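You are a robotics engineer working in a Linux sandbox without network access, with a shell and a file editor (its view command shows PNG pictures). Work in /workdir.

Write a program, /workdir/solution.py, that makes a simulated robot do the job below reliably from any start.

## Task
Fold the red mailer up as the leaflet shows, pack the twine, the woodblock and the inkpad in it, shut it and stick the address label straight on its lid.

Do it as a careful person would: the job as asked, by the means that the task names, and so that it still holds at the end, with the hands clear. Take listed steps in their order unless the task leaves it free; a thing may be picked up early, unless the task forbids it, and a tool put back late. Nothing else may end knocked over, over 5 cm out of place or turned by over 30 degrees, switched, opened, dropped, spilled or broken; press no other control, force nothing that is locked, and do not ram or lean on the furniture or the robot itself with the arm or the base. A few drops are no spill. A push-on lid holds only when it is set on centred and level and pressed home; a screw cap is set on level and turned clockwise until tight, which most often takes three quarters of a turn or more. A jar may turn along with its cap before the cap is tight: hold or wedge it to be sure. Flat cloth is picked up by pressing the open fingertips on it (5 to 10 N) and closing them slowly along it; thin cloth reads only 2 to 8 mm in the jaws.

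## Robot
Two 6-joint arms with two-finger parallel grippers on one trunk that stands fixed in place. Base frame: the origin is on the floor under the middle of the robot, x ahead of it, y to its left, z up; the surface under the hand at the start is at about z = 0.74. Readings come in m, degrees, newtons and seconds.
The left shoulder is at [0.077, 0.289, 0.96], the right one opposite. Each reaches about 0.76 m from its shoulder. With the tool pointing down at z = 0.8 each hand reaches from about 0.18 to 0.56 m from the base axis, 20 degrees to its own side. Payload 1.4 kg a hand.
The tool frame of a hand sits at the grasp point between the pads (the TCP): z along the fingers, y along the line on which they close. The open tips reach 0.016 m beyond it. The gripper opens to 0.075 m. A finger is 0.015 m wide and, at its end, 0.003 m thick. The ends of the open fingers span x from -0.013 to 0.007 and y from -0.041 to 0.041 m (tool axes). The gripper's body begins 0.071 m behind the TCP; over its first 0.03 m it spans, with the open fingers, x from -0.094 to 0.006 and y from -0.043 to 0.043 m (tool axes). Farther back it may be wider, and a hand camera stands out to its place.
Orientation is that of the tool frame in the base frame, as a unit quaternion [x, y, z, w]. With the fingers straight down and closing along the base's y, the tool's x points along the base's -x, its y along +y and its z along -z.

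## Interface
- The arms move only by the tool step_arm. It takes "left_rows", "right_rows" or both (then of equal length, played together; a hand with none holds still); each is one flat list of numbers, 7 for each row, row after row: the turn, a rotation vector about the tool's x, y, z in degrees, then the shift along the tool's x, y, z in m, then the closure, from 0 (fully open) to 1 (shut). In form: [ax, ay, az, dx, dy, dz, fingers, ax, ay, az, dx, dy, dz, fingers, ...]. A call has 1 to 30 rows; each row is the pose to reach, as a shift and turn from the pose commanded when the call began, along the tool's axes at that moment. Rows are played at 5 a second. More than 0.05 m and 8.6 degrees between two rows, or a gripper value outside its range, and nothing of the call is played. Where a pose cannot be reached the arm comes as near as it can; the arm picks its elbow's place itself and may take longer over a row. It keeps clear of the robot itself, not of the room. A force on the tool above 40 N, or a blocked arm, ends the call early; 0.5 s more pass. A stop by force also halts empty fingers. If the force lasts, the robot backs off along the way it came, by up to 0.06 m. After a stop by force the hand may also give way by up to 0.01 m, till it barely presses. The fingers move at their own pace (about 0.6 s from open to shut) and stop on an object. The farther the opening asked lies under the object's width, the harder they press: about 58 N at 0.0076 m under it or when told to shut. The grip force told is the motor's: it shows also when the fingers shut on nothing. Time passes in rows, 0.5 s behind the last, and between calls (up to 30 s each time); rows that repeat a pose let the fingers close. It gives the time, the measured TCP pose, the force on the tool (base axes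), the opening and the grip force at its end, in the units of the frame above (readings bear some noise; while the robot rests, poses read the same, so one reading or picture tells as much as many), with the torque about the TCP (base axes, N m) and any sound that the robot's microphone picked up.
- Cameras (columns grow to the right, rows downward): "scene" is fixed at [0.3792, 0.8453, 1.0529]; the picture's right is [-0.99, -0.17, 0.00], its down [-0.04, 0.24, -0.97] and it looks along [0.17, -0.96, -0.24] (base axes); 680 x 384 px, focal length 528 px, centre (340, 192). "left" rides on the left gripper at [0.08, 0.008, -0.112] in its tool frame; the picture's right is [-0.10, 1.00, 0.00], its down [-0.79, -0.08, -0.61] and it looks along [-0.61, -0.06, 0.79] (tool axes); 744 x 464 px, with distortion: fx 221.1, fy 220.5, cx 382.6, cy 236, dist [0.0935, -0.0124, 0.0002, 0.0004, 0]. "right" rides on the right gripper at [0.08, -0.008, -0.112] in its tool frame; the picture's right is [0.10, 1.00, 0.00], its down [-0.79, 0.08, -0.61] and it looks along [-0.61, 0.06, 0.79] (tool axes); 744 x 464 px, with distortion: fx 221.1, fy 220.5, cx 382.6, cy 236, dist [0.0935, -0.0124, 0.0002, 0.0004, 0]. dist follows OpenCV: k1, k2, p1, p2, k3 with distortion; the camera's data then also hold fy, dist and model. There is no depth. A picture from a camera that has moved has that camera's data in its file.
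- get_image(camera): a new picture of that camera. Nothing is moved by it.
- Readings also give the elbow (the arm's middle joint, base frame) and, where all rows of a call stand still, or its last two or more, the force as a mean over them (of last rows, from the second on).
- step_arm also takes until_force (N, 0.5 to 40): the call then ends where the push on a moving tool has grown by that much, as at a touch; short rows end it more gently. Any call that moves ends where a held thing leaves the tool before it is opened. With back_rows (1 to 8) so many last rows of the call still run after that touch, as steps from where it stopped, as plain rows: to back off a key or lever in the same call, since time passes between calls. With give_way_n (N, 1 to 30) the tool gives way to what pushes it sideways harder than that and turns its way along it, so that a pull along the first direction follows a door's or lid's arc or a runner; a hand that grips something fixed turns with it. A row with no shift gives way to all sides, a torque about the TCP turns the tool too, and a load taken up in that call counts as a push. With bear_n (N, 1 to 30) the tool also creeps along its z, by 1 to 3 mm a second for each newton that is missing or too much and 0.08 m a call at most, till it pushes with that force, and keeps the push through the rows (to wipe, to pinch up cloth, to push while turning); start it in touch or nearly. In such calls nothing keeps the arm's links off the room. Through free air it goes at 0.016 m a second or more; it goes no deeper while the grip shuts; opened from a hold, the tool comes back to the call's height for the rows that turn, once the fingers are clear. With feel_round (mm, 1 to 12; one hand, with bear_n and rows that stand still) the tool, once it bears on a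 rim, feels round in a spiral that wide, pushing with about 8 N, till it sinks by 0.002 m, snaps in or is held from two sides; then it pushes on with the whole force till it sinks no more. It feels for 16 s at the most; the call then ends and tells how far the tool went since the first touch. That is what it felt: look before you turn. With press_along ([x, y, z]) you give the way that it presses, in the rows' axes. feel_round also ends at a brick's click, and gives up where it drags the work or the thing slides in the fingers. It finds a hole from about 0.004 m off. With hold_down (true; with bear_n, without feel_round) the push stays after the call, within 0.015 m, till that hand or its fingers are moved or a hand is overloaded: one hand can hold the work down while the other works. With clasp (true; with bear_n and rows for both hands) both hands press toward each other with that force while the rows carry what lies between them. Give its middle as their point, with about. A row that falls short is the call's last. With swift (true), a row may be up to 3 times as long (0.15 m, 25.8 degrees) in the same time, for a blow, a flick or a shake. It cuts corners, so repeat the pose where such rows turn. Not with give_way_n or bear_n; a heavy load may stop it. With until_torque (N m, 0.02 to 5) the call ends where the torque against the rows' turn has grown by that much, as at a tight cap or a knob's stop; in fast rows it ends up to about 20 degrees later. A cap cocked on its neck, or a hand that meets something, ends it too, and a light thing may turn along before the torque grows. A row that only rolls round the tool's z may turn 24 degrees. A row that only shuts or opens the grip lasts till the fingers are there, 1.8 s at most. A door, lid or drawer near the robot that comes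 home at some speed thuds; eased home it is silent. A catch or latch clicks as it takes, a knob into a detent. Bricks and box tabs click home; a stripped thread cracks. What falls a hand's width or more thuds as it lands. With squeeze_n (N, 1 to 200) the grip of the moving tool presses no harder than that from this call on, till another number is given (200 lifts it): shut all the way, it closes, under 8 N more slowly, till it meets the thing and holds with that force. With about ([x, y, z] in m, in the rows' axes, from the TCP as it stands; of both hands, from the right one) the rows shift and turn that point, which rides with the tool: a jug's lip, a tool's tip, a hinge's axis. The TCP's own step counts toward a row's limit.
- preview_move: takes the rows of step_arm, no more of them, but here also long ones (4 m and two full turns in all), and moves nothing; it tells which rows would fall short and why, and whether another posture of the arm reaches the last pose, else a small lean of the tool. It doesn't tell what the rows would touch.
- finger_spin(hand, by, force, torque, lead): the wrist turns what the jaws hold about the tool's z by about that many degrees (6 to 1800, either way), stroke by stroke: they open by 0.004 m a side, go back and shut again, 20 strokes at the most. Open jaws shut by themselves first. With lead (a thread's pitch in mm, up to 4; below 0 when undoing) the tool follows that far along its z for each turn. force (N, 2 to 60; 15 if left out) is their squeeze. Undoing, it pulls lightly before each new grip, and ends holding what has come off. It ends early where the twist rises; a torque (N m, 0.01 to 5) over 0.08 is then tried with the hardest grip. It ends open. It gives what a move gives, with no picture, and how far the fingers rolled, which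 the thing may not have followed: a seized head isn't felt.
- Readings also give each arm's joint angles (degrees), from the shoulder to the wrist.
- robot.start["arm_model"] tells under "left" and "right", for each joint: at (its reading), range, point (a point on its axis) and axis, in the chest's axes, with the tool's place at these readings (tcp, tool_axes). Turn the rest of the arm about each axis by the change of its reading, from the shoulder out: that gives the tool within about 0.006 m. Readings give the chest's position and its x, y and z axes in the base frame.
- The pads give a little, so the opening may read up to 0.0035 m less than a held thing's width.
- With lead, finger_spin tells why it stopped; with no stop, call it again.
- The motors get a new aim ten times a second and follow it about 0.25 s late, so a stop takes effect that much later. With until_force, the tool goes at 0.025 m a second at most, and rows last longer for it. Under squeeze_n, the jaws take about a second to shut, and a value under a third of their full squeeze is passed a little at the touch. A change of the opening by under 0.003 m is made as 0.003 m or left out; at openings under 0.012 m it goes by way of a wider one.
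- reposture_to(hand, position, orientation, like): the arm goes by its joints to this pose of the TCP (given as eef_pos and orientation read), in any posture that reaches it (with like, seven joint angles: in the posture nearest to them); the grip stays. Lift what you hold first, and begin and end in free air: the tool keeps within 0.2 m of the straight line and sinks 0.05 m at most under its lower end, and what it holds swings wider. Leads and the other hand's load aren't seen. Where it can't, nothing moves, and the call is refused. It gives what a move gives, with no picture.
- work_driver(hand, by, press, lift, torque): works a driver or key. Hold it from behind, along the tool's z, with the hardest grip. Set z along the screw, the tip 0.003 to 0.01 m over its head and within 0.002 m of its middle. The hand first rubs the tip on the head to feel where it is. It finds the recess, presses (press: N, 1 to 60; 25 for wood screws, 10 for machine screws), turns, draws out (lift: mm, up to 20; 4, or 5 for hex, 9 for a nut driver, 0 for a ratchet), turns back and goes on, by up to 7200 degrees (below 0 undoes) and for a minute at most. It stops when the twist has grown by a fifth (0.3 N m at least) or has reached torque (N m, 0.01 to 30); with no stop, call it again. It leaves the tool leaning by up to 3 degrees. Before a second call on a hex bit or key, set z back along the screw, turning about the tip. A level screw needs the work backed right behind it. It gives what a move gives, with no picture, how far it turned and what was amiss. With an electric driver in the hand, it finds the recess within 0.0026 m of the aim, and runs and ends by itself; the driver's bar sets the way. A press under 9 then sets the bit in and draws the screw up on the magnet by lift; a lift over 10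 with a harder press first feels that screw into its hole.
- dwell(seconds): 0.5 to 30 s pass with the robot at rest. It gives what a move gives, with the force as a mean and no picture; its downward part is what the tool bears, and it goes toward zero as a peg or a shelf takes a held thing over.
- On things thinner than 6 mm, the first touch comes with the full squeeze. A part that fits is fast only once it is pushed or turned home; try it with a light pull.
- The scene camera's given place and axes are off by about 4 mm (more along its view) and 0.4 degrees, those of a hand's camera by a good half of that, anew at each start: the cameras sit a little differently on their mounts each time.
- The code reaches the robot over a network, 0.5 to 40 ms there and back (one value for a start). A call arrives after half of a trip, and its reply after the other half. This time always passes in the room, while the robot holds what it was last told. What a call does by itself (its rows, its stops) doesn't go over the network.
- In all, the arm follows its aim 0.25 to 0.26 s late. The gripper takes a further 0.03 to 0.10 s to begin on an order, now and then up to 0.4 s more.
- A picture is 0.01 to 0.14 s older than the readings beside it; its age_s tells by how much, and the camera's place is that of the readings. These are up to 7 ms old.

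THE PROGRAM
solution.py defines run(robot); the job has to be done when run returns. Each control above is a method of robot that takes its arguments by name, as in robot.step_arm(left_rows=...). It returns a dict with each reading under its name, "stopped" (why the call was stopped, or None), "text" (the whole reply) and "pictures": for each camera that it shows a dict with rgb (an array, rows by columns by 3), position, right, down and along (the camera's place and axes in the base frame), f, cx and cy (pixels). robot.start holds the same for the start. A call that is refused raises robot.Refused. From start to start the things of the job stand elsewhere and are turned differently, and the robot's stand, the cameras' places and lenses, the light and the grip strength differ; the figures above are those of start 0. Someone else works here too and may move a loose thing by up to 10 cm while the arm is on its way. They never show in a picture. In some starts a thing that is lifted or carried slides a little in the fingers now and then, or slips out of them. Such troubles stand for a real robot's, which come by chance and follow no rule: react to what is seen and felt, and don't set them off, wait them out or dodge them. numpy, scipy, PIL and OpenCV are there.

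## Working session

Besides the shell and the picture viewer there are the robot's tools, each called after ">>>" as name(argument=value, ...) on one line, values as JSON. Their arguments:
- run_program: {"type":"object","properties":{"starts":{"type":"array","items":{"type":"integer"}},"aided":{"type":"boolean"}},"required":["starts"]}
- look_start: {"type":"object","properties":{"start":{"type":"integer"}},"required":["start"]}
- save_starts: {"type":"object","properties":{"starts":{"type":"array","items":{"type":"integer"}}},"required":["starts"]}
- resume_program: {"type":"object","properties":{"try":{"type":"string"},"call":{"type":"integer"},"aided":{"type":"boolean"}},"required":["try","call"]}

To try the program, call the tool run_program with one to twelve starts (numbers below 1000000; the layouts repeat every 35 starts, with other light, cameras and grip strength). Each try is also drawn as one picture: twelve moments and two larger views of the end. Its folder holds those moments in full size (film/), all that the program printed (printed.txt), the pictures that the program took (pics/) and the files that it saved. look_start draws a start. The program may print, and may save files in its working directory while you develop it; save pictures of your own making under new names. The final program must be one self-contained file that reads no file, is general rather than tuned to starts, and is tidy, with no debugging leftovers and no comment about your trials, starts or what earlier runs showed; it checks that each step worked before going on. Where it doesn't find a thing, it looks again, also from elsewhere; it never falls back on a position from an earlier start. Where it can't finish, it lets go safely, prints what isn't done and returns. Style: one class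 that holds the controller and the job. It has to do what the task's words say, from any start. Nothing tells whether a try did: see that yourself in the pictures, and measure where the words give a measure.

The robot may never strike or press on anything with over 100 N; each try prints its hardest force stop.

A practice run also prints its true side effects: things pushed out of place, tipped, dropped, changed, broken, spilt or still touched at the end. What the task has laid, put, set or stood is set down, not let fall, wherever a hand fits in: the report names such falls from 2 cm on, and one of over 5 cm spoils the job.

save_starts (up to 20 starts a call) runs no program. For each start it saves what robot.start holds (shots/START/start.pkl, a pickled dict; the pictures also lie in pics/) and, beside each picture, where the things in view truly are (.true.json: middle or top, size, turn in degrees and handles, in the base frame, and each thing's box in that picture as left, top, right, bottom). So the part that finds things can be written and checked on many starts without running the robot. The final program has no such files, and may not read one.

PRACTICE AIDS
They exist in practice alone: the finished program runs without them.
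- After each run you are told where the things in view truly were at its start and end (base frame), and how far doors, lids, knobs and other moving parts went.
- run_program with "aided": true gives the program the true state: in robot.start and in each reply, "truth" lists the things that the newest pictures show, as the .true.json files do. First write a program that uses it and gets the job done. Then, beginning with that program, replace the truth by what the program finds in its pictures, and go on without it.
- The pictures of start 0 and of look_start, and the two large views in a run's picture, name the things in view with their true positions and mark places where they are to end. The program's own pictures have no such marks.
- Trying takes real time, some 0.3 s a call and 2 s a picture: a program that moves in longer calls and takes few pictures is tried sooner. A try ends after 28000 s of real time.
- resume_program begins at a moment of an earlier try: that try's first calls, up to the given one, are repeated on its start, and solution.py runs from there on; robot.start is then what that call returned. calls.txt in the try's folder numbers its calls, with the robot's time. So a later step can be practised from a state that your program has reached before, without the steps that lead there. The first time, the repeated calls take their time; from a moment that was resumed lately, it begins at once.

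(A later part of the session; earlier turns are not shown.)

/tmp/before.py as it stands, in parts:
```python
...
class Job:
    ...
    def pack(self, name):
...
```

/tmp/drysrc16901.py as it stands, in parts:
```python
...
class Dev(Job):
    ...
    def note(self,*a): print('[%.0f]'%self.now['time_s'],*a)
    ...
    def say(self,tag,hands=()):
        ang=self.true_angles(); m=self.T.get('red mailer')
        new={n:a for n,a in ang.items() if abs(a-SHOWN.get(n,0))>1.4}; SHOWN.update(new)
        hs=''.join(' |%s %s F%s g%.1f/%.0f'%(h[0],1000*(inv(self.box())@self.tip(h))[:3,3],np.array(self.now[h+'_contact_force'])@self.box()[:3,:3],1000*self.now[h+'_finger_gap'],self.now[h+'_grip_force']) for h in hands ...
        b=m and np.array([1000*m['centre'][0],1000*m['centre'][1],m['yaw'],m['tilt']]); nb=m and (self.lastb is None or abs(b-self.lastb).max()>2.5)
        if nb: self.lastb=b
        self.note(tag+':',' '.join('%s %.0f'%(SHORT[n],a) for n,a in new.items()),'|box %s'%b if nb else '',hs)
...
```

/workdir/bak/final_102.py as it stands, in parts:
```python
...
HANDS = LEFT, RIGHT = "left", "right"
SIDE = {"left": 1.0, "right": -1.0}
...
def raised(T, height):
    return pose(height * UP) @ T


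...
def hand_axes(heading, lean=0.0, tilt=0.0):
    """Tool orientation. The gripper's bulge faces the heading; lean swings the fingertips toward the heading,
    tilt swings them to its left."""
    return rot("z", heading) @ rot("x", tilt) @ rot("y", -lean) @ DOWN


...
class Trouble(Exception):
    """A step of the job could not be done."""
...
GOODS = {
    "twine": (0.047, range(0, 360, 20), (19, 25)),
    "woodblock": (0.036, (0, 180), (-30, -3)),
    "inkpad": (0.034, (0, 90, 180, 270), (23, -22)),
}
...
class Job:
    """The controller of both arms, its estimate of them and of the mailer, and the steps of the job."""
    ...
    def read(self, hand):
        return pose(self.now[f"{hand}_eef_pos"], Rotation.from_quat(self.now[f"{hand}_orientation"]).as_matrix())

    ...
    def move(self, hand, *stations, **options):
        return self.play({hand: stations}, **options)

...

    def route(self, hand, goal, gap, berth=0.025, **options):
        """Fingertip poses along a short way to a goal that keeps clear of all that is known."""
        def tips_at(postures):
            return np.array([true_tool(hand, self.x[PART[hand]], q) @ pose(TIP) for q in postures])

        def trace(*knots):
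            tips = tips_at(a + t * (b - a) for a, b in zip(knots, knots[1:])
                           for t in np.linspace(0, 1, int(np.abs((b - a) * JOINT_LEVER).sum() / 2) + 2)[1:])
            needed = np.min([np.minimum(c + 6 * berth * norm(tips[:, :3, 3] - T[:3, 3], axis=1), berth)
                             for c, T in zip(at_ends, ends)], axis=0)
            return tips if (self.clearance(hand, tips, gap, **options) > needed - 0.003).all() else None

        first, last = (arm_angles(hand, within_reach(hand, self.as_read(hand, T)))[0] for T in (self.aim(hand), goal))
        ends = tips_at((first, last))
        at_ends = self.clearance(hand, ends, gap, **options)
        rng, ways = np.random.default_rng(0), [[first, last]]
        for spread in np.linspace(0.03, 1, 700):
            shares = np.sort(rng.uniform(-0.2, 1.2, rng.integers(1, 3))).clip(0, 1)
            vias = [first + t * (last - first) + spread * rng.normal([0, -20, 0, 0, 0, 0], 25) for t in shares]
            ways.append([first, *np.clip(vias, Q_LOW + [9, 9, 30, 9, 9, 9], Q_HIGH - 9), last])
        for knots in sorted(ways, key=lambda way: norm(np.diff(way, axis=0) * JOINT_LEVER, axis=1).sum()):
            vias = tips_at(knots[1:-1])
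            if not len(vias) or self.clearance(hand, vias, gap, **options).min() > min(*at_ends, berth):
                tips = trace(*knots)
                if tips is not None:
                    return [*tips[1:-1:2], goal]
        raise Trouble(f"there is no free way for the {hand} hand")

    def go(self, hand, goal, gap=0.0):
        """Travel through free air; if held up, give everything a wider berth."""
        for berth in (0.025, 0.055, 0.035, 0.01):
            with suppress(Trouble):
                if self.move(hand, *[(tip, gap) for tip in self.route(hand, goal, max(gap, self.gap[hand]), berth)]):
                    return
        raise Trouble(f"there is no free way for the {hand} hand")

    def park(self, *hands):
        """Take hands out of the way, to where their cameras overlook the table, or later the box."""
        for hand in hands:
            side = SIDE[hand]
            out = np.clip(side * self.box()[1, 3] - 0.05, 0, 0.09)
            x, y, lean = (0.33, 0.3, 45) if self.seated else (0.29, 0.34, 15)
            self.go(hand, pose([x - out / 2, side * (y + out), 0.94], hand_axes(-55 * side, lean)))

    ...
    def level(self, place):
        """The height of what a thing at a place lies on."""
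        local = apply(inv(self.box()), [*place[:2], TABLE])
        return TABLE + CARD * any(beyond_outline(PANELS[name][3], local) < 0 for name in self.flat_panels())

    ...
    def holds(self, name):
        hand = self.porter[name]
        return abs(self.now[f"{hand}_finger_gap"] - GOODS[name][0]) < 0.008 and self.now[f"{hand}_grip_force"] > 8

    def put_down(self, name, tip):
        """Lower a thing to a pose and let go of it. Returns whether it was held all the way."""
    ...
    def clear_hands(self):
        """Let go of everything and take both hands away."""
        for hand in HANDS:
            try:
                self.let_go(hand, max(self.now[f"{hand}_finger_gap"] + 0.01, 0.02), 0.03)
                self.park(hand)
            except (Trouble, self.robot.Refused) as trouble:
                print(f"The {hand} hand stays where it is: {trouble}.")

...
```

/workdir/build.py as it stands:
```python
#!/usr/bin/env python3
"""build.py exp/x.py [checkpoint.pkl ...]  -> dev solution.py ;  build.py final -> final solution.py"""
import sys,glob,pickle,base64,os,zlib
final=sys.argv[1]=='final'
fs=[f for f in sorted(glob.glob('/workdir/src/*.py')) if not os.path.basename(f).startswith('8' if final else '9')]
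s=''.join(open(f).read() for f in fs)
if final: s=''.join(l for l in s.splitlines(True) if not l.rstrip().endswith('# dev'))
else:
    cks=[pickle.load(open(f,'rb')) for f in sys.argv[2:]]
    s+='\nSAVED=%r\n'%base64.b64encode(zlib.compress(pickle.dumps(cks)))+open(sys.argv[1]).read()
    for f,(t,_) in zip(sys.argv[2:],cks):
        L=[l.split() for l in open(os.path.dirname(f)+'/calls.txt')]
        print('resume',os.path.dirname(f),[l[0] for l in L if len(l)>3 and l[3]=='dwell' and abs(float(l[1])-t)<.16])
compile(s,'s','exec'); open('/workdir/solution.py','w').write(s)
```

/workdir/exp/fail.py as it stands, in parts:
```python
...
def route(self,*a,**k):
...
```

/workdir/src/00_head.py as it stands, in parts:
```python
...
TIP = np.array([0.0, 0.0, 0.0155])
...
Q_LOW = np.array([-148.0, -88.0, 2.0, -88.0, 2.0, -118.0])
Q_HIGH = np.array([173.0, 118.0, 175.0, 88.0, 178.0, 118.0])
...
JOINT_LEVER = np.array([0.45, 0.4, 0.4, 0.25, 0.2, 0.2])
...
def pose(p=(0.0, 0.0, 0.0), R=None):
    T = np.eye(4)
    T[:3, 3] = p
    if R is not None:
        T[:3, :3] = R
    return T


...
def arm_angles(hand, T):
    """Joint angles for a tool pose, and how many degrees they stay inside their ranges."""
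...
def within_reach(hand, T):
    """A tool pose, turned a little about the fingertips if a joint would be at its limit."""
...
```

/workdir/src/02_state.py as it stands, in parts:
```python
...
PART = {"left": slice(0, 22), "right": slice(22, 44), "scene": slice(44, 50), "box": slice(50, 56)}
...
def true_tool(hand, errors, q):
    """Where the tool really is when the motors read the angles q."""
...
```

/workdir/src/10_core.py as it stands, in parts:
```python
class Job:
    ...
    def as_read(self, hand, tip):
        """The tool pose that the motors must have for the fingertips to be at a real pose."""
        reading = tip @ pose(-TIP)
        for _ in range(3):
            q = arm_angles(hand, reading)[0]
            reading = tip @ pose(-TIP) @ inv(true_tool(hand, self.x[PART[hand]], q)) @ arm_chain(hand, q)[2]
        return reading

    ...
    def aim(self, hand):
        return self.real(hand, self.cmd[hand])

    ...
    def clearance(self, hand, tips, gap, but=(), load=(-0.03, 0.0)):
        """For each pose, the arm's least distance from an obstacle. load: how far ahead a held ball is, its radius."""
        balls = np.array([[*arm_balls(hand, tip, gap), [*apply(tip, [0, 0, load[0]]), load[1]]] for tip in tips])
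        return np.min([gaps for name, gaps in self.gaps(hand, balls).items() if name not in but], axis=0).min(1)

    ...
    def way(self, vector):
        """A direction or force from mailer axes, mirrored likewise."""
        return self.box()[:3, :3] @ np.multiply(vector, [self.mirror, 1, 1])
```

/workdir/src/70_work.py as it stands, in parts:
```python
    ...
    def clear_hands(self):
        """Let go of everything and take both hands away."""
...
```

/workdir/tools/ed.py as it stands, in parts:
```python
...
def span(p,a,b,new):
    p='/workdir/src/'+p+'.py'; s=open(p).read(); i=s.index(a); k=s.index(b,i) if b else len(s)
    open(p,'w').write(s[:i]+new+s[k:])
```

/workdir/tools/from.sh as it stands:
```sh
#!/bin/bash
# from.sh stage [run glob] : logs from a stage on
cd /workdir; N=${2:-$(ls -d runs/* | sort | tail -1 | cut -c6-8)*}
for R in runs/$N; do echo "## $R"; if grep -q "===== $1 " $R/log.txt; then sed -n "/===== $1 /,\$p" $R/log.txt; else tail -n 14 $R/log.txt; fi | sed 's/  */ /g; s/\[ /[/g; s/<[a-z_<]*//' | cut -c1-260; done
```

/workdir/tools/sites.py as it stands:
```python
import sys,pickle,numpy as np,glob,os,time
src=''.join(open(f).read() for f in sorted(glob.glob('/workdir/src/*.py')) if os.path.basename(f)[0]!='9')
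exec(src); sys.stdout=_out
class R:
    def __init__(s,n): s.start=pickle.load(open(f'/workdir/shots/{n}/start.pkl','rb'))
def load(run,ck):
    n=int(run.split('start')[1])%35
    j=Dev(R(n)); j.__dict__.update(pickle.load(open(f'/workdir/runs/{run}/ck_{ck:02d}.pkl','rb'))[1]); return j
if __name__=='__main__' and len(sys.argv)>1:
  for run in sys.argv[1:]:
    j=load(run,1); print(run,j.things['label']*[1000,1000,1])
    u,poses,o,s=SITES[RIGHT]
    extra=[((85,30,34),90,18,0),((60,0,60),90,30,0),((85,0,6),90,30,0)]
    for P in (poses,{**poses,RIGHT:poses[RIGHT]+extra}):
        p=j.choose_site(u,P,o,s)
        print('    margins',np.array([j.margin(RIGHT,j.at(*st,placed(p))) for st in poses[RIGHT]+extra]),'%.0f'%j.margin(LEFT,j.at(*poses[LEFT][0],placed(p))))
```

>>> run_program(starts=[427], aided=true)

```text
start 427: the program ran to its end; ended at 571 s after 351 calls; force stops 0; side effects: none; picture: runs/104_start427/film.png
truly, at the start (base frame, m): red mailer middle [0.518, -0.2, 0.741], turned 38.0 degrees; twine middle [0.707, 0.089, 0.749], turned -27.0 degrees; red mailer inside top [0.516, -0.197, 0.743], turned 38.0 degrees; woodblock middle [0.548, 0.237, 0.749], turned 62.0 degrees; inkpad middle [0.65, 0.207, 0.749], turned 66.0 degrees; address label middle [0.68, -0.42, 0.815], turned -129.0 degrees; red mailer left back ear middle [0.38, -0.201, 0.741], turned to 0.0 degrees (shut 90.0, open 0.0); red mailer left lid wing middle [0.336, -0.126, 0.741], turned to 0.0 degrees (shut 90.0, open 0.0); red mailer back wall middle [0.466, -0.132, 0.741], turned to -0.0 degrees (shut 90.0, open 0.0); red mailer lid middle [0.414, -0.066, 0.741], turned to -0.0 degrees (shut 90.0, open 0.0); red mailer left outer wall middle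 [0.426, -0.272, 0.741], turned to -0.0 degrees (shut 90.0, open 0.0); red mailer left wall top middle [0.4, -0.292, 0.741], turned to 0.0 degrees (shut 90.0, open 0.0); red mailer left inner wall middle [0.375, -0.312, 0.741], turned to 0.0 degrees (shut 90.0, open 0.0); red mailer tuck flap middle [0.364, -0.003, 0.741], turned to -0.0 degrees (shut 90.0, open 0.0); red mailer left front ear middle [0.484, -0.334, 0.741], turned to -0.0 degrees (shut 90.0, open 0.0); red mailer right lid wing middle [0.491, -0.005, 0.741], turned to 0.0 degrees (shut 90.0, open 0.0)
truly, at the end (base frame, m): red mailer middle [0.435, 0.026, 0.741], turned -100.0 degrees; twine middle [0.455, 0.004, 0.752], turned -17.0 degrees; red mailer inside top [0.438, 0.025, 0.743], turned -100.0 degrees; woodblock middle [0.439, 0.056, 0.752], turned -10.0 degrees; inkpad middle [0.409, 0.006, 0.752], turned 80.0 degrees; address label middle [0.68, -0.42, 0.815], turned -129.0 degrees; red mailer tuck flap middle [0.523, 0.011, 0.931], turned to 1.5 degrees (shut 90.0, open 0.0); red mailer lid middle [0.504, 0.014, 0.853], turned to -13.4 degrees (shut 90.0, open 0.0); red mailer right lid wing middle [0.488, -0.083, 0.854], turned to -0.2 degrees (shut 90.0, open 0.0); red mailer left lid wing middle [0.521, 0.111, 0.854], turned to 0.0 degrees (shut 90.0, open 0.0); red mailer right wall top middle [0.42, -0.058, 0.8], turned to 83.2 degrees (shut 90.0, open 0.0); red mailer left wall top middle [0.449, 0.11, 0.8], turned to 84.7 degrees (shut 90.0, open 0.0); red mailer front wall middle [0.378, 0.035, 0.77], turned to 89.3 degrees (shut 90.0, open 0.0); red mailer back wall middle [0.491, 0.016, 0.771], turned to 89.2 degrees (shut 90.0, open 0.0); red mailer right inner wall middle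 [0.421, -0.055, 0.772], turned to 96.0 degrees (shut 90.0, open 0.0); red mailer left inner wall middle [0.448, 0.106, 0.772], turned to 94.5 degrees (shut 90.0, open 0.0)
truly, parts that move: red mailer left back ear turns from 90 (shut) to 0 (open) degrees: 0 at the start, -17 to 172 on the way, 89.5 at the end; red mailer left lid wing turns from 90 (shut) to 0 (open) degrees: 0 at the start, 0 to 0 on the way, 0 at the end; red mailer back wall turns from 90 (shut) to 0 (open) degrees: -0 at the start, -0.1 to 151.4 on the way, 89.2 at the end; red mailer lid turns from 90 (shut) to 0 (open) degrees: -0 at the start, -34.8 to 9.8 on the way, -13.4 at the end; red mailer left outer wall turns from 90 (shut) to 0 (open) degrees: -0 at the start, -0.1 to 90.5 on the way, 89.5 at the end; red mailer left wall top turns from 90 (shut) to 0 (open) degrees: 0 at the start, 0 to 99.1 on the way, 84.7 at the end; red mailer left inner wall turns from 90 (shut) to 0 (open) degrees: 0 at the start, 0 to 111.9 on the way, 94.5 at the end; red mailer tuck flap turns from 90 (shut) to 0 (open) degrees: -0 at the start, -19 to 34.5 on the way, 1.5 at the end
```

```bash
cd /workdir && cp bak/final_102.py solution.py && ls runs/104_start427 && bash tools/from.sh 7 104_start427; grep -E "slow|NOROUTE" runs/104_start427/log.txt; sed -n 195,330p src/50_shut.py
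```

```text
calls.txt
ck_01.pkl
ck_02.pkl
ck_03.pkl
ck_04.pkl
ck_05.pkl
ck_06.pkl
ck_07.pkl
ck_08.pkl
ck_09.pkl
ck_10.pkl
end_left.jpg
end_right.jpg
end_scene.jpg
film
film.png
log.txt
looks.pkl
map.jpg
pics
printed.txt
slowroute_162.pkl
slowroute_243.pkl
slowroute_469.pkl
slowroute_509.pkl
slowroute_544.pkl
solution.py
## runs/104_start427
[448] ===== 7 pack the twine real 667
[459] seen twine 0.91 [712 92] err [5 3] 0 z749 tilt0
[459] pack twine ease 0.015 340 45
[464] seen twine 0.88 [712 91] err [5 2] 0 z749 tilt0
[468] gripped: |box [434 26 -100 0] |l [-108 262 4] F[-1 -3 -0] g45.5/49
[469] lifted: |l [-109 262 37] F[1 9 -2] g45.5/48
[469] slow route 7.3 route
[489] down: Rinner 96 |l [18 28 5] F[-1 -2 3] g45.5/48
[493] seen twine 0.87 [464 6] err [9 2] 0 z752 tilt0
[493] pack twine ease 0.012 340 45
[497] ===== 8 pack the woodblock real 742
[500] seen woodblock 0.82 [553 236] err [5 -1] -1 z749 tilt0
[500] pack woodblock ease 0.013 0 26
[505] seen woodblock 0.65 [552 236] err [4 -1] 0 z749 tilt0
[509] gripped: |l [-226 77 4] F[-1 -2 1] g35.0/51
[510] lifted: |l [-225 78 38] F[0 3 -2] g35.0/51
[510] slow route 3.5 route
[522] down: |l [-29 -3 6] F[-3 -4 8] g35.0/51
[526] seen woodblock 0.80 [447 58] err [8 2] 2 z752 tilt0
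[526] pack woodblock ease -0.005 0 34
[529] ===== 9 pack the inkpad real 790
[533] seen inkpad 0.93 [654 208] err [4 2] 5 z749 tilt0
[533] pack inkpad ease 0.023 270 26
[539] seen inkpad 0.86 [657 209] err [7 2] -1 z749 tilt0
[543] gripped: |l [-217 183 3] F[-0 0 -0] g33.0/51
[544] lifted: |l [-217 184 37] F[-1 8 -2] g33.0/51
[544] slow route 6.1 route
[563] down: |l [23 -22 5] F[0 -0 3] g33.0/51
[568] seen inkpad 0.85 [415 8] err [6 2] 1 z752 tilt0
[568] pack inkpad ease 0.003 270 14
[571] END real 849: front 89 back 89 lid -13 tuck 2 Ltop 85 Linner 94 Rtop 83 Rinner 96 
 rel twi [18 24 12] 83 t0 woo [-30 -1 12] 90 t0 ink [24 -22 12] -180 t0 add [397 319 75] -29 t0
[163] slow route 1.7 route<hold_down<raise_
[244] slow route 6.2 route<grip_card<grip_f
[469] slow route 7.3 route<transfer<pack<ch
[510] slow route 3.5 route<transfer<pack<ch
[544] slow route 6.1 route<transfer<pack<ch
                best = merit.max(), (grip, shoves[i], places[k])
        self.note('label plan', (round(best[0], 3), *best[1][:2], best[1][2][2].round()))  # dev
        return best[1]

    def shove_feeder(self, far):
        """Push the feeder along the label's length, with the open fingers astride the label."""
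        label, way = placed(self.things["label"], TABLE + FEEDER), np.sign(far)
        along, touch = way * label[:3, 1], self.at([0, 38 - 66 * way, -16], 90, 8 * way, 0, label)
        before = pose(-0.012 * along) @ touch
        self.go(RIGHT, raised(before, 0.03), OPEN)
        self.settle(RIGHT, raised(before, 0.03))
        self.move(RIGHT, before, self.pushing(RIGHT, pose((abs(far) + 0.035) * along) @ touch, 12 * along), None,
                  speed=0.04)
        self.note('shoved', 1000 * (inv(label) @ self.tip(RIGHT))[:3, 3], self.now['right_contact_force'])  # dev
        self.things["label"] = place_of(pose((self.tip(RIGHT) - touch)[:3, 3] @ along * along) @ label)
        self.move(RIGHT, *[pose(height * UP - 0.01 * along) @ self.tip(RIGHT) for height in (0, 0.05)], speed=0.08)

    def take_label(self, grip):
        """Pinch the label's free end and peel it off the feeder. Gives the fingertips' pose on the label.

        The label is too thin to show in the fingers' gap, but they press harder on it than on each other."""
        self.fingers(RIGHT, 0)
        self.wait(0.5)
        empty = 1.14 * self.now["right_grip_force"]
        for attempt, depth in enumerate((4, 4, 7, 7, 2, 2, 4, 4)):
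            place = self.things["label"]
            self.go(RIGHT, self.on_label(placed(place, TABLE + FEEDER), grip, -16, 14), 0.03)
            likeness, found = find_thing(self.view(RIGHT), "label", place, 0.012)
            self.seen("label", likeness, found)  # dev
            if likeness > 0.55 and abs(wrap(found[2] - place[2])) < 10:
                place = found
            elif attempt % 2 == 0:
                self.locate("label")
                continue
            label = placed(place, TABLE + FEEDER)
            before, under = (self.on_label(label, grip, y, -7, 0.03) for y in (-13, depth))
            self.move(RIGHT, before, speed=0.06)
            self.settle(RIGHT, before)
            self.move(RIGHT, under @ inv(before) @ self.aim(RIGHT), speed=0.05)
            self.settle(RIGHT, under)
            trim = self.aim(RIGHT) @ inv(under)
            self.move(RIGHT, *[(trim @ self.on_label(label, grip, depth + y, z, gap), gap)
                               for y, z, gap in ((4, 2, 0.03), (5, 5, 0.015), (7, 8, 0))], None, None, None, speed=0.04)
            self.say('pinched', hands=[RIGHT])  # dev
            pinched = inv(label) @ self.tip(RIGHT)
            self.note('pinch', 1000 * pinched[:3, 3], '%.0f' % empty)  # dev
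            self.move(RIGHT, *[self.on_label(label, grip, y, z) for y, z in ((14, 15), (16, 35), (10, 60), (-5, 105))],
                      speed=0.04)
            self.say('peeled', hands=[RIGHT])  # dev
            if self.now["right_grip_force"] > empty:
                return pinched
        raise Trouble("the label would not come off its feeder")

    def lay_label(self, grip, pinched):
        """Set the label's far end on the lid, let the rest roll down, and pin it there while the fingers leave it."""
        free = 0.058 + norm(pinched[1:3, 3] + [0.018, 0])

        def laying(back, up):
            point = pinched[0, 3], 0.04 - back * free, up * free
            return self.label_spot() @ pose(point, rot("x", 42 - grip[2]) @ pinched[:3, :3])

        self.move(RIGHT, *self.route(RIGHT, raised(laying(0.59, 1), 0.034), 0, load=(0.04, 0.05)))
        self.recheck()
        self.move(RIGHT, laying(0.59, 1), speed=0.1)
        self.settle(RIGHT, laying(0.59, 1))
        trim = self.aim(RIGHT) @ inv(self.tip(RIGHT))
        stations = (0.62, 0.72), (0.76, 0.5), (0.88, 0.27), (0.94, 0.12)
        self.move(RIGHT, *[trim @ laying(*station) for station in stations], None, speed=0.04)
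        self.say('laid', hands=[RIGHT])  # dev
        self.recheck()
        opened = self.aim(RIGHT) @ pose([0, 0.005 if grip[0] == 0 else -0.005, 0])
        away = [pose(self.way(shift)) @ opened for shift in ((0, -0.05, 0), (0, -0.055, 0.04))]
        self.press(LEFT, self.dabs([(0, 0.016)], [opened, *away])[0], 7)
        self.say('pinned', hands=HANDS)  # dev
        self.move(RIGHT, (opened, 0.016), None, None, *away, speed=0.05)
        self.lift(LEFT)
        self.recheck()
        self.park(RIGHT)

    def dabs(self, points, shun=()):
        """Poses of the left fingertips on points of the label that leave most room, also to poses of the right hand."""
        points = apply(self.label_spot(), np.c_[points, np.zeros(len(points))])
        turns = np.array([hand_axes(heading, lean, tilt) for heading in range(-150, 31, 30)
                          for lean in (-15, 5, 25, 42) for tilt in (-30, -15, 0, 15, 30)])
        ease = np.min([self.ease(LEFT, [pose(point, R) for R in turns], 0, PANELS)
                       for point in (*points, points[0] + 0.025 * UP)], axis=0)
        balls = np.array([arm_balls(LEFT, pose(points[0], R), 0) for R in turns])
        balls[..., 3] += 0.2 * norm(balls[..., :3] - points[0], axis=-1).clip(None, 0.2) - 0.01
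        for tip in shun:
            ease = np.minimum(ease, ball_gap(balls, arm_balls(RIGHT, tip, 0.016)).min(1))
        self.note('dabs', '%.3f' % ease.max())  # dev
        return [pose(point, turns[np.argmax(ease.clip(None, 0.03) - 0.02 * turns[:, 2, 2])]) for point in points]

    def stick_label(self):
        """Bring feeder and mailer into reach, lay the label on the lid, dab it down and put the feeder back."""
        self.mirror = 1
        self.park(LEFT)
        self.locate("label")
        home = placed(self.things["label"])
        for attempt in range(5):
            grip, shove, place = self.plan_label()
            if not shove or attempt == 4:
                break
            self.shove_feeder(shove)
            self.locate("label")
        shoved = attempt > 0
        for height in (56, 55, 53, 52):
            if abs(wrap(place_of(self.box())[2] - place[2])) > 5:
                self.slide([blend(self.box(), placed(place, TABLE + CARD / 2), t) for t in np.linspace(0.2, 1, 5)],
                           [(x, y, height) for x in (-80, 80) for y in (-35, 0, 35)])
        self.park(LEFT)
        self.lay_label(grip, self.take_label(grip))
        dabs = self.dabs([(x, y) for y in (0.03, 0.01, -0.01, -0.028) for x in (-0.015, 0.015)])
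        self.go(LEFT, raised(dabs[0], 0.025))
        for dab in dabs:
            self.move(LEFT, raised(dab, 0.013), raised(dab, 0.004), self.pushing(LEFT, dab, -4 * UP), None,
                      raised(dab, 0.013))
        self.say('dabbed')  # dev
        self.lift(LEFT)
        view = self.watch(LEFT, self.label_spot()[:3, 3], 0.1)
        self.recheck()
        likeness, place = find_thing(view, "stuck label", self.box()[:3, 3], 0.06, TABLE + 0.06, True)
        self.seen("label", likeness, place)  # dev
        for _ in range(3):
            astray = (inv(home) @ placed(self.things["label"]))[1, 3]
            if shoved and astray > 0.015:
                self.shove_feeder(-astray)
        if likeness < 0.6 or abs(wrap(place[2] - place_of(self.box())[2], 180)) > 8:
            raise Trouble("the label does not lie straight on the lid")
```

```bash
cd /workdir && cat > tools/routes.py <<'E'
import sys; a=sys.argv; sys.argv=a[:1]; sys.path.insert(0,'/workdir/tools')
from sites import *
import sites
def route2(self, hand, goal, gap, berth=0.025, seed=0, **options):
    def tips_at(postures):
        return np.array([true_tool(hand, self.x[PART[hand]], q) @ pose(TIP) for q in postures])
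    def length(*knots):
        return norm(np.diff(knots, axis=0) * JOINT_LEVER, axis=1).sum()
    def trace(a, b):
        return tips_at(np.linspace(a, b, int(np.abs((b - a) * JOINT_LEVER).sum() / 2) + 2)[1:])
    def free(tips):
        needed = np.min([np.minimum(c + 6 * berth * norm(tips[:, :3, 3] - T[:3, 3], axis=1), berth)
                         for c, T in zip(at_ends, ends)], axis=0)
        return (self.clearance(hand, tips, gap, **options) > needed - 0.003).all()
    first, last = (arm_angles(hand, within_reach(hand, self.as_read(hand, T)))[0] for T in (self.aim(hand), goal))
    ends = tips_at((first, last))
    at_ends = self.clearance(hand, ends, gap, **options)
    rng = np.random.default_rng(seed)
    vias = [first + rng.uniform(-0.2, 1.2).clip(0,1) * (last - first) + spread * rng.normal([0, -20, 0, 0, 0, 0], 25) for spread in np.linspace(0.03, 1, 700)] if 0 else \
        first + rng.uniform(-0.2, 1.2, (N, 1)).clip(0, 1) * (last - first) + np.linspace(0.03, 1, N)[:, None] * rng.normal([0, -20, 0, 0, 0, 0], 25, (N, 6))
    trees = [[first]], [[last]]
    for via in [last, *sorted(vias.clip(Q_LOW + [9, 9, 30, 9, 9, 9], Q_HIGH - 9), key=lambda via: length(first, via, last))]:
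        if free(tips_at([via])):
            ways = [min(tree, key=lambda way: length(way[-1], via)+W*length(*way,way[-1])) + [via] for tree in trees]
            grown = [tree.append(way) for tree, way in zip(trees, ways) if free(trace(*way[-2:]))]
            if len(grown) == 2:
                knots = ways[0] + ways[1][-2::-1]; n0=len(knots); l0=length(*knots)
                tips=[]; kk=[knots[0]]
                while len(knots) > 1:
                    far = next(i for i in range(len(knots) - 1, 0, -1) if i == 1 or free(trace(knots[0], knots[i])))
                    tips += list(trace(knots[0], knots[far])); knots = knots[far:]; kk.append(knots[0])
                return [*tips[1:-1:2], goal]
    raise Trouble
N=700;W=0.3
def plen(j,hand,way):
    q=np.array([arm_angles(hand,j.as_read(hand,T))[0] for T in [j.aim(hand),*way]]); return norm(np.diff(q,axis=0)*JOINT_LEVER,axis=1).sum()
if __name__=='__main__':
  orig=np.random.default_rng
  for f in sorted(glob.glob('/workdir/runs/*/*route_*.pkl')):
    d,args,k=pickle.load(open(f,'rb')); j=Dev(R(7)); j.__dict__.update(d)
    out=[]
    for s in range(6):
        t=time.time()
        try:
            if a[1]=='old':
                np.random.default_rng=lambda _:orig(s); w=j.route(*args,**k)
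            else: w=route2(j,*args,seed=s,**k)
            out.append('%.0f/%.1fs'%(plen(j,args[0],w),time.time()-t))
        except Trouble: out.append('FAIL/%.1fs'%(time.time()-t))
    print(a[1],f[-8:-4],*out,flush=True)
E
(python3 tools/routes.py old > /tmp/old.txt &  python3 tools/routes.py new > /tmp/new.txt; wait); cat /tmp/old.txt /tmp/new.txt
```

```text
old _162 18/1.8s 17/1.5s 18/1.6s 20/2.1s 18/1.9s 22/2.4s
old _243 46/6.2s 44/6.5s 57/9.8s 64/9.8s 60/9.5s 42/5.0s
old _469 55/6.0s 99/13.8s 69/9.6s 58/8.3s 74/11.1s 57/8.6s
old _509 34/3.9s 33/3.6s 35/4.7s 33/3.1s 38/5.1s 34/3.2s
old _544 47/6.0s 45/6.4s 48/8.5s 45/5.5s 45/5.7s 46/5.6s
new _162 15/1.0s 15/1.0s 14/1.0s 15/0.9s 14/0.8s 16/1.3s
new _243 38/5.1s 41/4.6s 36/4.1s 42/5.4s 40/6.3s 40/3.6s
new _469 54/3.8s 51/3.0s 53/2.6s 57/3.1s 56/3.8s 54/4.5s
new _509 30/1.6s 28/1.6s 29/2.2s 32/2.0s 28/2.0s 27/1.2s
new _544 44/3.4s 44/4.4s 46/5.2s 48/3.1s 46/3.4s 46/5.2s
```

```bash
cd /workdir && python3 - <<'E'
import sys; sys.path.insert(0,'tools'); from ed import *
span('10_core','    def route(self','    def park(self','''    def route(self, hand, goal, gap, berth=0.025, **options):
        """Fingertip poses along a short way to a goal that gives all that is known a berth, narrower if need be.

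        Ways grow from both ends through random postures, the nearest first, until two of them meet."""
        def tips_at(*postures):
            return np.array([true_tool(hand, self.x[PART[hand]], q) @ pose(TIP) for q in postures])

        def trace(a, b):
            return tips_at(*np.linspace(a, b, int(np.abs((b - a) * JOINT_LEVER).sum() / 2) + 2)[1:])

        def length(*knots):
            return norm(np.diff(knots, axis=0) * JOINT_LEVER, axis=1).sum()

        def free(tips):
            needed = np.min([np.minimum(c + 6 * berth * norm(tips[:, :3, 3] - T[:3, 3], axis=1), berth)
                             for c, T in zip(at_ends, ends)], axis=0)
            return (self.clearance(hand, tips, gap, **options) > needed - 0.003).all()

        def cut_short(knots):
            far = next(i for i in reversed(range(len(knots))) if i < 2 or free(trace(knots[0], knots[i])))
            return [*trace(knots[0], knots[far]), *cut_short(knots[far:])] if far else []

        first, last = (arm_angles(hand, within_reach(hand, self.as_read(hand, T)))[0] for T in (self.aim(hand), goal))
        ends = tips_at(first, last)
        at_ends = self.clearance(hand, ends, gap, **options)
        rng, trees = np.random.default_rng(0), ([[first]], [[last]])
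        vias = [first + share * (last - first) + spread * rng.normal([0, -20, 0, 0, 0, 0], 25)
                for share, spread in zip(rng.uniform(-0.2, 1.2, 700).clip(0, 1), np.linspace(0.03, 1, 700))]
        vias = np.clip(vias, Q_LOW + [9, 9, 30, 9, 9, 9], Q_HIGH - 9)
        for via in [last, *sorted(vias, key=lambda via: length(first, via, last))]:
            if free(tips_at(via)):
                for tree in trees:
                    way = min(tree, key=lambda way: length(way[-1], via) + 0.3 * length(*way))
                    if free(trace(way[-1], via)):
                        tree.append([*way, via])
                there, back = (tree[-1] for tree in trees)
                if there[-1] is back[-1]:
                    return [*cut_short(there + back[-2::-1])[1:-1:2], goal]
        if berth < 0.02:
            raise Trouble(f"there is no free way for the {hand} hand")
        return self.route(hand, goal, gap, berth - 0.015, **options)

    def go(self, hand, goal, gap=0.0):
        """Travel through free air; if held up, give everything a wider berth."""
        for berth in (0.025, 0.055, 0.04, 0.025):
            if self.move(hand, *[(tip, gap) for tip in self.route(hand, goal, max(gap, self.gap[hand]), berth)]):
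                return
            self.note('go failed', berth)  # dev
        raise Trouble(f"the {hand} hand is held up on its way")

''')
sub('70_work',('''        """Let go of everything and take both hands away."""
        for hand in HANDS:
            try:
''','''        """Set down what is carried, let go of everything and take both hands away."""
        for hand in HANDS:
            try:
                for name in GOODS:
                    if self.porter[name] == hand and self.holds(name):
                        tip = self.tip(hand)
                        self.put_down(name, raised(tip, self.level(tip[:2, 3]) + 0.005 - tip[2, 3]))
'''))
E
grep -n "suppress" src/*.py; python3 tools/routes.py old
cat > /tmp/t.py <<'E'
import sys; sys.argv=['x','n']; sys.path.insert(0,'/workdir/tools')
from routes import *
old={}; exec(open('/workdir/bak/final_102.py').read(),old)
for f in sorted(glob.glob('/workdir/runs/*/*route_*.pkl')):
    d,args,k=pickle.load(open(f,'rb')); j=Dev(R(7)); j.__dict__.update(d); h=args[0]
    for name,g in (('same',j.aim(h)),('up',raised(j.aim(h),.04)),('park',pose([.33,SIDE[h]*.3,.94],hand_axes(-55*SIDE[h],45)))):
        o=[]
        for fn in (old['Job'].route,Job.route):
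            t=time.time(); w=fn(j,h,g,0.0); o.append('%d %.0f/%.2fs'%(len(w),plen(j,h,w),time.time()-t))
        print(f[-8:-4],name,*o,sep=' | ')
E
python3 /tmp/t.py
```

```text
src/00_head.py:8:from contextlib import suppress
src/10_core.py:112:            with suppress(self.robot.Refused):
src/80_dev.py:2:np.set_printoptions(precision=0, suppress=True, linewidth=220, formatter={'float':lambda v:'%.0f'%v})
old _162 15/1.0s 15/0.9s 14/0.8s 15/0.8s 14/0.7s 16/1.0s
old _243 38/4.2s 41/3.8s 36/3.7s 42/5.4s 40/5.3s 40/2.9s
old _469 54/3.3s 51/2.8s 53/2.5s 57/2.8s 56/3.1s 54/3.7s
old _509 30/1.3s 28/1.2s 29/1.7s 32/1.4s 28/1.4s 27/0.9s
old _544 44/2.5s 44/3.3s 46/3.7s 48/2.5s 46/2.7s 46/3.7s
_162 | same | 1 0/0.03s | 1 0/0.03s
_162 | up | 2 2/0.05s | 2 3/0.07s
_162 | park | 22 46/0.08s | 22 46/0.10s
_243 | same | 1 0/0.03s | 1 0/0.03s
_243 | up | 2 3/0.03s | 2 3/0.03s
_243 | park | 20 37/0.07s | 20 37/0.10s
_469 | same | 1 0/0.03s | 1 0/0.03s
_469 | up | 2 3/0.03s | 2 3/0.03s
_469 | park | 31 58/0.09s | 31 58/0.13s
_509 | same | 1 0/0.03s | 1 0/0.03s
_509 | up | 2 3/0.03s | 2 3/0.03s
_509 | park | 27 49/0.09s | 27 49/0.12s
_544 | same | 1 0/0.04s | 1 0/0.03s
_544 | up | 1 8/0.03s | 1 8/0.03s
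_544 | park | 27 55/0.09s | 27 55/0.12s
```

```bash
cd /workdir && cat > exp/drop.py <<'E'
def experiment(j):
    real=j.route
    def route(*a,**k):
        if 'load' in k: raise Trouble('forced')
        return real(*a,**k)
    j.route=route
    try: j.pack('twine')
    except Trouble as e: j.say(str(e),hands=[LEFT]); j.clear_hands(); j.say('cleared',hands=[LEFT])
    del j.route
E
python3 build.py exp/drop.py runs/104_start427/ck_07.pkl
```

```text
resume runs/104_start427 ['273']
```

>>> resume_program(try="runs/104_start427", call=273, aided=true)

```text
start 427: the program ran to its end; ended at 483 s after 22 calls; force stops 0; side effects: none; picture: runs/105_start427/film.png
truly, at the start (base frame, m): red mailer middle [0.518, -0.2, 0.741], turned 38.0 degrees; twine middle [0.707, 0.089, 0.749], turned -27.0 degrees; red mailer inside top [0.516, -0.197, 0.743], turned 38.0 degrees; woodblock middle [0.548, 0.237, 0.749], turned 62.0 degrees; inkpad middle [0.65, 0.207, 0.749], turned 66.0 degrees; address label middle [0.68, -0.42, 0.815], turned -129.0 degrees; red mailer left back ear middle [0.38, -0.201, 0.741], turned to 0.0 degrees (shut 90.0, open 0.0); red mailer left lid wing middle [0.336, -0.126, 0.741], turned to 0.0 degrees (shut 90.0, open 0.0); red mailer back wall middle [0.466, -0.132, 0.741], turned to -0.0 degrees (shut 90.0, open 0.0); red mailer lid middle [0.414, -0.066, 0.741], turned to -0.0 degrees (shut 90.0, open 0.0); red mailer left outer wall middle [0.426, -0.272, 0.741], turned to -0.0 degrees (shut 90.0, open 0.0); red mailer left wall top middle [0.4, -0.292, 0.741], turned to 0.0 degrees (shut 90.0, open 0.0); red mailer left inner wall middle [0.375, -0.312, 0.741], turned to 0.0 degrees (shut 90.0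, open 0.0); red mailer tuck flap middle [0.364, -0.003, 0.741], turned to -0.0 degrees (shut 90.0, open 0.0); red mailer left front ear middle [0.484, -0.334, 0.741], turned to -0.0 degrees (shut 90.0, open 0.0); red mailer right lid wing middle [0.491, -0.005, 0.741], turned to 0.0 degrees (shut 90.0, open 0.0)
truly, at the end (base frame, m): red mailer middle [0.434, 0.026, 0.741], turned -100.0 degrees; twine middle [0.709, 0.09, 0.749], turned -27.0 degrees; woodblock middle [0.548, 0.237, 0.749], turned 62.0 degrees; inkpad middle [0.65, 0.207, 0.749], turned 66.0 degrees; address label middle [0.68, -0.42, 0.815], turned -129.0 degrees; red mailer left wall top middle [0.448, 0.11, 0.8], turned to 84.7 degrees (shut 90.0, open 0.0); red mailer left outer wall middle [0.449, 0.113, 0.771], turned to 89.5 degrees (shut 90.0, open 0.0); red mailer left lid wing middle [0.521, 0.111, 0.854], turned to 0.0 degrees (shut 90.0, open 0.0); red mailer left inner wall middle [0.448, 0.106, 0.772], turned to 94.5 degrees (shut 90.0, open 0.0); red mailer right lid wing middle [0.488, -0.083, 0.854], turned to -0.2 degrees (shut 90.0, open 0.0); red mailer right wall top middle [0.42, -0.058, 0.8], turned to 83.2 degrees (shut 90.0, open 0.0); red mailer right outer wall middle [0.419, -0.061, 0.771], turned to 89.5 degrees (shut 90.0, open 0.0); red mailer right inner wall middle [0.421, -0.054, 0.772], turned to 96.0 degrees (shut 90.0, open 0.0); red mailer front wall middle [0.378, 0.036, 0.77], turned to 89.3 degrees (shut 90.0, open 0.0); red mailer lid middle [0.504, 0.014, 0.853], turned to -13.3 degrees (shut 90.0, open 0.0); red mailer tuck flap middle [0.523, 0.011, 0.931], turned to 1.5 degrees (shut 90.0, open 0.0)
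truly, parts that move: red mailer left back ear turns from 90 (shut) to 0 (open) degrees: 0 at the start, -17 to 172 on the way, 89.5 at the end; red mailer left lid wing turns from 90 (shut) to 0 (open) degrees: 0 at the start, 0 to 0 on the way, 0 at the end; red mailer back wall turns from 90 (shut) to 0 (open) degrees: -0 at the start, -0.1 to 151.4 on the way, 89.1 at the end; red mailer lid turns from 90 (shut) to 0 (open) degrees: -0 at the start, -34.8 to 9.8 on the way, -13.3 at the end; red mailer left outer wall turns from 90 (shut) to 0 (open) degrees: -0 at the start, -0.1 to 90.5 on the way, 89.5 at the end; red mailer left wall top turns from 90 (shut) to 0 (open) degrees: 0 at the start, 0 to 99.1 on the way, 84.7 at the end; red mailer left inner wall turns from 90 (shut) to 0 (open) degrees: 0 at the start, 0 to 111.9 on the way, 94.5 at the end; red mailer tuck flap turns from 90 (shut) to 0 (open) degrees: -0 at the start, -19 to 34.5 on the way, 1.5 at the end
```

```bash
cd /workdir && python3 build.py final && cp solution.py bak/final_106.py && cp -r src bak/src_106 && awk 'length>120' solution.py | wc -l; grep -c "# dev\|self.say\|self.note\|self.seen" solution.py; python3 -m pyflakes solution.py 2>&1 | head -3
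```

```text
0
0
python3.13: No module named pyflakes
```

>>> run_program(starts=[457,459,462,465,466,471,473,475,477,481,483,489])

```text
start 457: the program ran to its end; ended at 838 s after 514 calls; force stops 0; side effects: none; picture: runs/106_start457/film.png
truly, at the start (base frame, m): red mailer middle [0.356, -0.052, 0.741], turned -87.0 degrees; twine middle [0.532, 0.299, 0.749], turned 71.0 degrees; red mailer inside top [0.36, -0.052, 0.743], turned -87.0 degrees; woodblock middle [0.648, 0.156, 0.749], turned -138.0 degrees; inkpad middle [0.417, 0.219, 0.749], turned -46.0 degrees; address label middle [0.485, -0.29, 0.815], turned -107.0 degrees; red mailer front wall middle [0.271, -0.056, 0.741], turned to 0.0 degrees (shut 90.0, open 0.0); red mailer right front ear middle [0.278, -0.166, 0.741], turned to -0.0 degrees (shut 90.0, open 0.0); red mailer right outer wall middle [0.362, -0.169, 0.741], turned to -0.0 degrees (shut 90.0, open 0.0); red mailer right wall top middle [0.364, -0.202, 0.741], turned to 0.0 degrees (shut 90.0, open 0.0); red mailer back wall middle [0.442, -0.048, 0.741], turned to -0.0 degrees (shut 90.0, open 0.0); red mailer right back ear middle [0.446, -0.157, 0.741], turned to 0.0 degrees (shut 90.0, open 0.0); red mailer right inner wall middle [0.365, -0.233, 0.741], turned to 0.0 degrees (shut 90.0, open 0.0); red mailer left front ear middle [0.267, 0.054, 0.741], turned to -0.0 degrees (shut 90.0, open 0.0); red mailer left outer wall middle [0.351, 0.066, 0.741], turned to -0.0 degrees (shut 90.0, open 0.0); red mailer left back ear middle [0.435, 0.062, 0.741], turned to 0.0 degrees (shut 90.0, open 0.0)
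truly, at the end (base frame, m): red mailer middle [0.44, -0.001, 0.741], turned -53.0 degrees; address label middle [0.451, -0.014, 0.799], turned -54.0 degrees; label feeder middle [0.526, -0.302, 0.777], turned -107.0 degrees; red mailer left wall top middle [0.389, 0.067, 0.8], turned to 85.1 degrees (shut 90.0, open 0.0); red mailer left outer wall middle [0.387, 0.07, 0.771], turned to 89.5 degrees (shut 90.0, open 0.0); red mailer left inner wall middle [0.392, 0.064, 0.772], turned to 94.2 degrees (shut 90.0, open 0.0); red mailer left lid wing middle [0.398, 0.057, 0.776], turned to 103.2 degrees (shut 90.0, open 0.0); red mailer right wall top middle [0.491, -0.07, 0.8], turned to 90.3 degrees (shut 90.0, open 0.0); red mailer front wall middle [0.394, -0.035, 0.77], turned to 89.4 degrees (shut 90.0, open 0.0); red mailer tuck flap middle [0.397, -0.033, 0.769], turned to 88.0 degrees (shut 90.0, open 0.0); red mailer right outer wall middle [0.493, -0.073, 0.771], turned to 89.5 degrees (shut 90.0, open 0.0); red mailer right inner wall middle [0.489, -0.067, 0.771], turned to 89.0 degrees (shut 90.0, open 0.0); red mailer right lid wing middle [0.484, -0.059, 0.776], turned to 101.9 degrees (shut 90.0, open 0.0); red mailer lid middle [0.441, -0.001, 0.797], turned to 91.5 degrees (shut 90.0, open 0.0); red mailer back wall middle [0.485, 0.032, 0.771], turned to 90.9 degrees (shut 90.0, open 0.0); folded red t-shirt middle [0.445, -0.645, 0.771], turned -89.0 degrees
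truly, parts that move: red mailer front wall turns from 90 (shut) to 0 (open) degrees: 0 at the start, 0 to 154.5 on the way, 89.4 at the end; red mailer right front ear turns from 90 (shut) to 0 (open) degrees: -0 at the start, -49.7 to 161.8 on the way, 89.5 at the end; red mailer right outer wall turns from 90 (shut) to 0 (open) degrees: -0 at the start, -0 to 90.5 on the way, 89.5 at the end; red mailer right wall top turns from 90 (shut) to 0 (open) degrees: 0 at the start, 0 to 99.3 on the way, 90.3 at the end; red mailer back wall turns from 90 (shut) to 0 (open) degrees: -0 at the start, -0.1 to 154 on the way, 90.9 at the end; red mailer right back ear turns from 90 (shut) to 0 (open) degrees: 0 at the start, -49.2 to 169.1 on the way, 89.5 at the end; red mailer right inner wall turns from 90 (shut) to 0 (open) degrees: 0 at the start, 0 to 111.2 on the way, 89 at the end; red mailer left front ear turns from 90 (shut) to 0 (open) degrees: -0 at the start, -49.7 to 162 on the way, 89.5 at the end

start 459: the program ran to its end; ended at 892 s after 533 calls; force stops 0; side effects: none; picture: runs/106_start459/film.png
truly, at the start (base frame, m): red mailer middle [0.32, -0.044, 0.741], turned -15.0 degrees; twine middle [0.479, 0.327, 0.749], turned -108.0 degrees; red mailer inside top [0.321, -0.04, 0.743], turned -15.0 degrees; woodblock middle [0.35, 0.345, 0.749], turned -159.0 degrees; inkpad middle [0.571, 0.112, 0.749], turned -79.0 degrees; address label middle [0.246, -0.386, 0.815], turned -96.0 degrees; red mailer left outer wall middle [0.207, -0.014, 0.741], turned to -0.0 degrees (shut 90.0, open 0.0); red mailer left front ear middle [0.193, -0.098, 0.741], turned to -0.0 degrees (shut 90.0, open 0.0); red mailer front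 wall middle [0.299, -0.126, 0.741], turned to 0.0 degrees (shut 90.0, open 0.0); red mailer left wall top middle [0.175, -0.006, 0.741], turned to -0.0 degrees (shut 90.0, open 0.0); red mailer left back ear middle [0.235, 0.065, 0.741], turned to 0.0 degrees (shut 90.0, open 0.0); red mailer back wall middle [0.342, 0.039, 0.741], turned to -0.0 degrees (shut 90.0, open 0.0); red mailer left inner wall middle [0.144, 0.002, 0.741], turned to -0.0 degrees (shut 90.0, open 0.0); red mailer left lid wing middle [0.268, 0.146, 0.741], turned to 0.0 degrees (shut 90.0, open 0.0); red mailer lid middle [0.363, 0.12, 0.741], turned to -0.0 degrees (shut 90.0, open 0.0); red mailer tuck flap middle [0.383, 0.198, 0.741], turned to -0.0 degrees (shut 90.0, open 0.0)
truly, at the end (base frame, m): address label middle [0.447, -0.021, 0.799], turned -68.0 degrees; label feeder middle [0.289, -0.384, 0.777], turned -99.0 degrees; red mailer left wall top middle [0.408, 0.078, 0.799], turned to 93.6 degrees (shut 90.0, open 0.0); red mailer left outer wall middle [0.407, 0.081, 0.771], turned to 89.5 degrees (shut 90.0, open 0.0); red mailer left inner wall middle [0.409, 0.075, 0.771], turned to 85.7 degrees (shut 90.0, open 0.0); red mailer left lid wing middle [0.413, 0.066, 0.776], turned to 103.1 degrees (shut 90.0, open 0.0); red mailer right wall top middle [0.473, -0.079, 0.799], turned to 92.7 degrees (shut 90.0, open 0.0); red mailer right outer wall middle [0.474, -0.082, 0.771], turned to 89.5 degrees (shut 90.0, open 0.0); red mailer right inner wall middle [0.471, -0.076, 0.771], turned to 86.5 degrees (shut 90.0, open 0.0); red mailer right lid wing middle [0.469, -0.068, 0.776], turned to 101.7 degrees (shut 90.0, open 0.0); folded red t-shirt middle [0.345, -0.595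, 0.771], turned -89.0 degrees; folded red t-shirt middle [0.355, -0.591, 0.75], turned -91.0 degrees; red mailer front wall middle [0.388, -0.022, 0.77], turned to 89.4 degrees (shut 90.0, open 0.0); red mailer tuck flap middle [0.391, -0.021, 0.769], turned to 88.0 degrees (shut 90.0, open 0.0); red mailer lid middle [0.441, 0.0, 0.797], turned to 91.5 degrees (shut 90.0, open 0.0); red mailer back wall middle [0.492, 0.021, 0.771], turned to 90.9 degrees (shut 90.0, open 0.0)
truly, parts that move: red mailer left outer wall turns from 90 (shut) to 0 (open) degrees: -0 at the start, -0 to 90.5 on the way, 89.5 at the end; red mailer left front ear turns from 90 (shut) to 0 (open) degrees: -0 at the start, -44.8 to 165.8 on the way, 89.5 at the end; red mailer front wall turns from 90 (shut) to 0 (open) degrees: 0 at the start, 0 to 153.1 on the way, 89.4 at the end; red mailer left wall top turns from 90 (shut) to 0 (open) degrees: -0 at the start, -0 to 99 on the way, 93.6 at the end; red mailer left back ear turns from 90 (shut) to 0 (open) degrees: 0 at the start, -49.1 to 172 on the way, 89.5 at the end; red mailer back wall turns from 90 (shut) to 0 (open) degrees: -0 at the start, -0.1 to 154.1 on the way, 90.9 at the end; red mailer left inner wall turns from 90 (shut) to 0 (open) degrees: -0 at the start, -0 to 110.7 on the way, 85.7 at the end; red mailer left lid wing turns from 90 (shut) to 0 (open) degrees: 0 at the start, 0 to 172 on the way, 103.1 at the end

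start 462: the program ran to its end; ended at 713 s after 435 calls; force stops 0; side effects: none; picture: runs/106_start462/film.png
truly, at the start (base frame, m): red mailer middle [0.518, -0.2, 0.741], turned 38.0 degrees; twine middle [0.707, 0.089, 0.749], turned -27.0 degrees; red mailer inside top [0.516, -0.197, 0.743], turned 38.0 degrees; woodblock middle [0.548, 0.237, 0.749], turned 62.0 degrees; inkpad middle [0.65, 0.207, 0.749], turned 66.0 degrees; address label middle [0.68, -0.42, 0.815], turned -129.0 degrees; folded red t-shirt middle [0.545, -0.695, 0.771], turned -89.0 degrees; red mailer left inner wall middle [0.375, -0.312, 0.741], turned to 0.0 degrees (shut 90.0, open 0.0); folded red t-shirt middle [0.555, -0.691, 0.75], turned -91.0 degrees; red mailer left wall top middle [0.4, -0.292, 0.741], turned to 0.0 degrees (shut 90.0, open 0.0); red mailer left front ear middle [0.484, -0.334, 0.741], turned to -0.0 degrees (shut 90.0, open 0.0); red mailer left outer wall middle [0.426, -0.272, 0.741], turned to -0.0 degrees (shut 90.0, open 0.0); red mailer left back ear middle [0.38, -0.201, 0.741], turned to 0.0 degrees (shut 90.0, open 0.0)
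truly, at the end (base frame, m): address label middle [0.456, -0.01, 0.799], turned -91.0 degrees; red mailer left wall top middle [0.458, 0.102, 0.8], turned to 84.0 degrees (shut 90.0, open 0.0); red mailer left outer wall middle [0.458, 0.105, 0.771], turned to 89.5 degrees (shut 90.0, open 0.0); red mailer left inner wall middle [0.458, 0.098, 0.772], turned to 95.2 degrees (shut 90.0, open 0.0); red mailer left lid wing middle [0.459, 0.089, 0.776], turned to 103.3 degrees (shut 90.0, open 0.0); red mailer right wall top middle [0.461, -0.068, 0.8], turned to 81.7 degrees (shut 90.0, open 0.0); red mailer right outer wall middle [0.461, -0.072, 0.771], turned to 89.6 degrees (shut 90.0, open 0.0); red mailer right inner wall middle [0.461, -0.064, 0.772], turned to 97.5 degrees (shut 90.0, open 0.0); red mailer right lid wing middle [0.461, -0.055, 0.776], turned to 102.9 degrees (shut 90.0, open 0.0); red mailer front wall middle [0.403, 0.016, 0.77], turned to 89.4 degrees (shut 90.0, open 0.0); red mailer tuck flap middle [0.406, 0.016, 0.769], turned to 88.1 degrees (shut 90.0, open 0.0); red mailer lid middle [0.46, 0.017, 0.797], turned to 91.5 degrees (shut 90.0, open 0.0); red mailer back wall middle [0.516, 0.018, 0.771], turned to 90.9 degrees (shut 90.0, open 0.0)
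truly, parts that move: red mailer left inner wall turns from 90 (shut) to 0 (open) degrees: 0 at the start, 0 to 111.6 on the way, 95.2 at the end; red mailer left wall top turns from 90 (shut) to 0 (open) degrees: 0 at the start, 0 to 99 on the way, 84 at the end; red mailer left front ear turns from 90 (shut) to 0 (open) degrees: -0 at the start, -43 to 164.9 on the way, 89.5 at the end; red mailer left outer wall turns from 90 (shut) to 0 (open) degrees: -0 at the start, -0 to 90.5 on the way, 89.5 at the end; red mailer left back ear turns from 90 (shut) to 0 (open) degrees: 0 at the start, -37.4 to 172 on the way, 89.5 at the end; red mailer tuck flap turns from 90 (shut) to 0 (open) degrees: -0 at the start, -16.3 to 115.9 on the way, 88.1 at the end; red mailer left lid wing turns from 90 (shut) to 0 (open) degrees: 0 at the start, 0 to 172 on the way, 103.3 at the end; red mailer back wall turns from 90 (shut) to 0 (open) degrees: -0 at the start, -0.1 to 150.9 on the way, 90.9 at the end

start 465: the program ran to its end; ended at 778 s after 497 calls; force stops 0; side effects: none; picture: runs/106_start465/film.png
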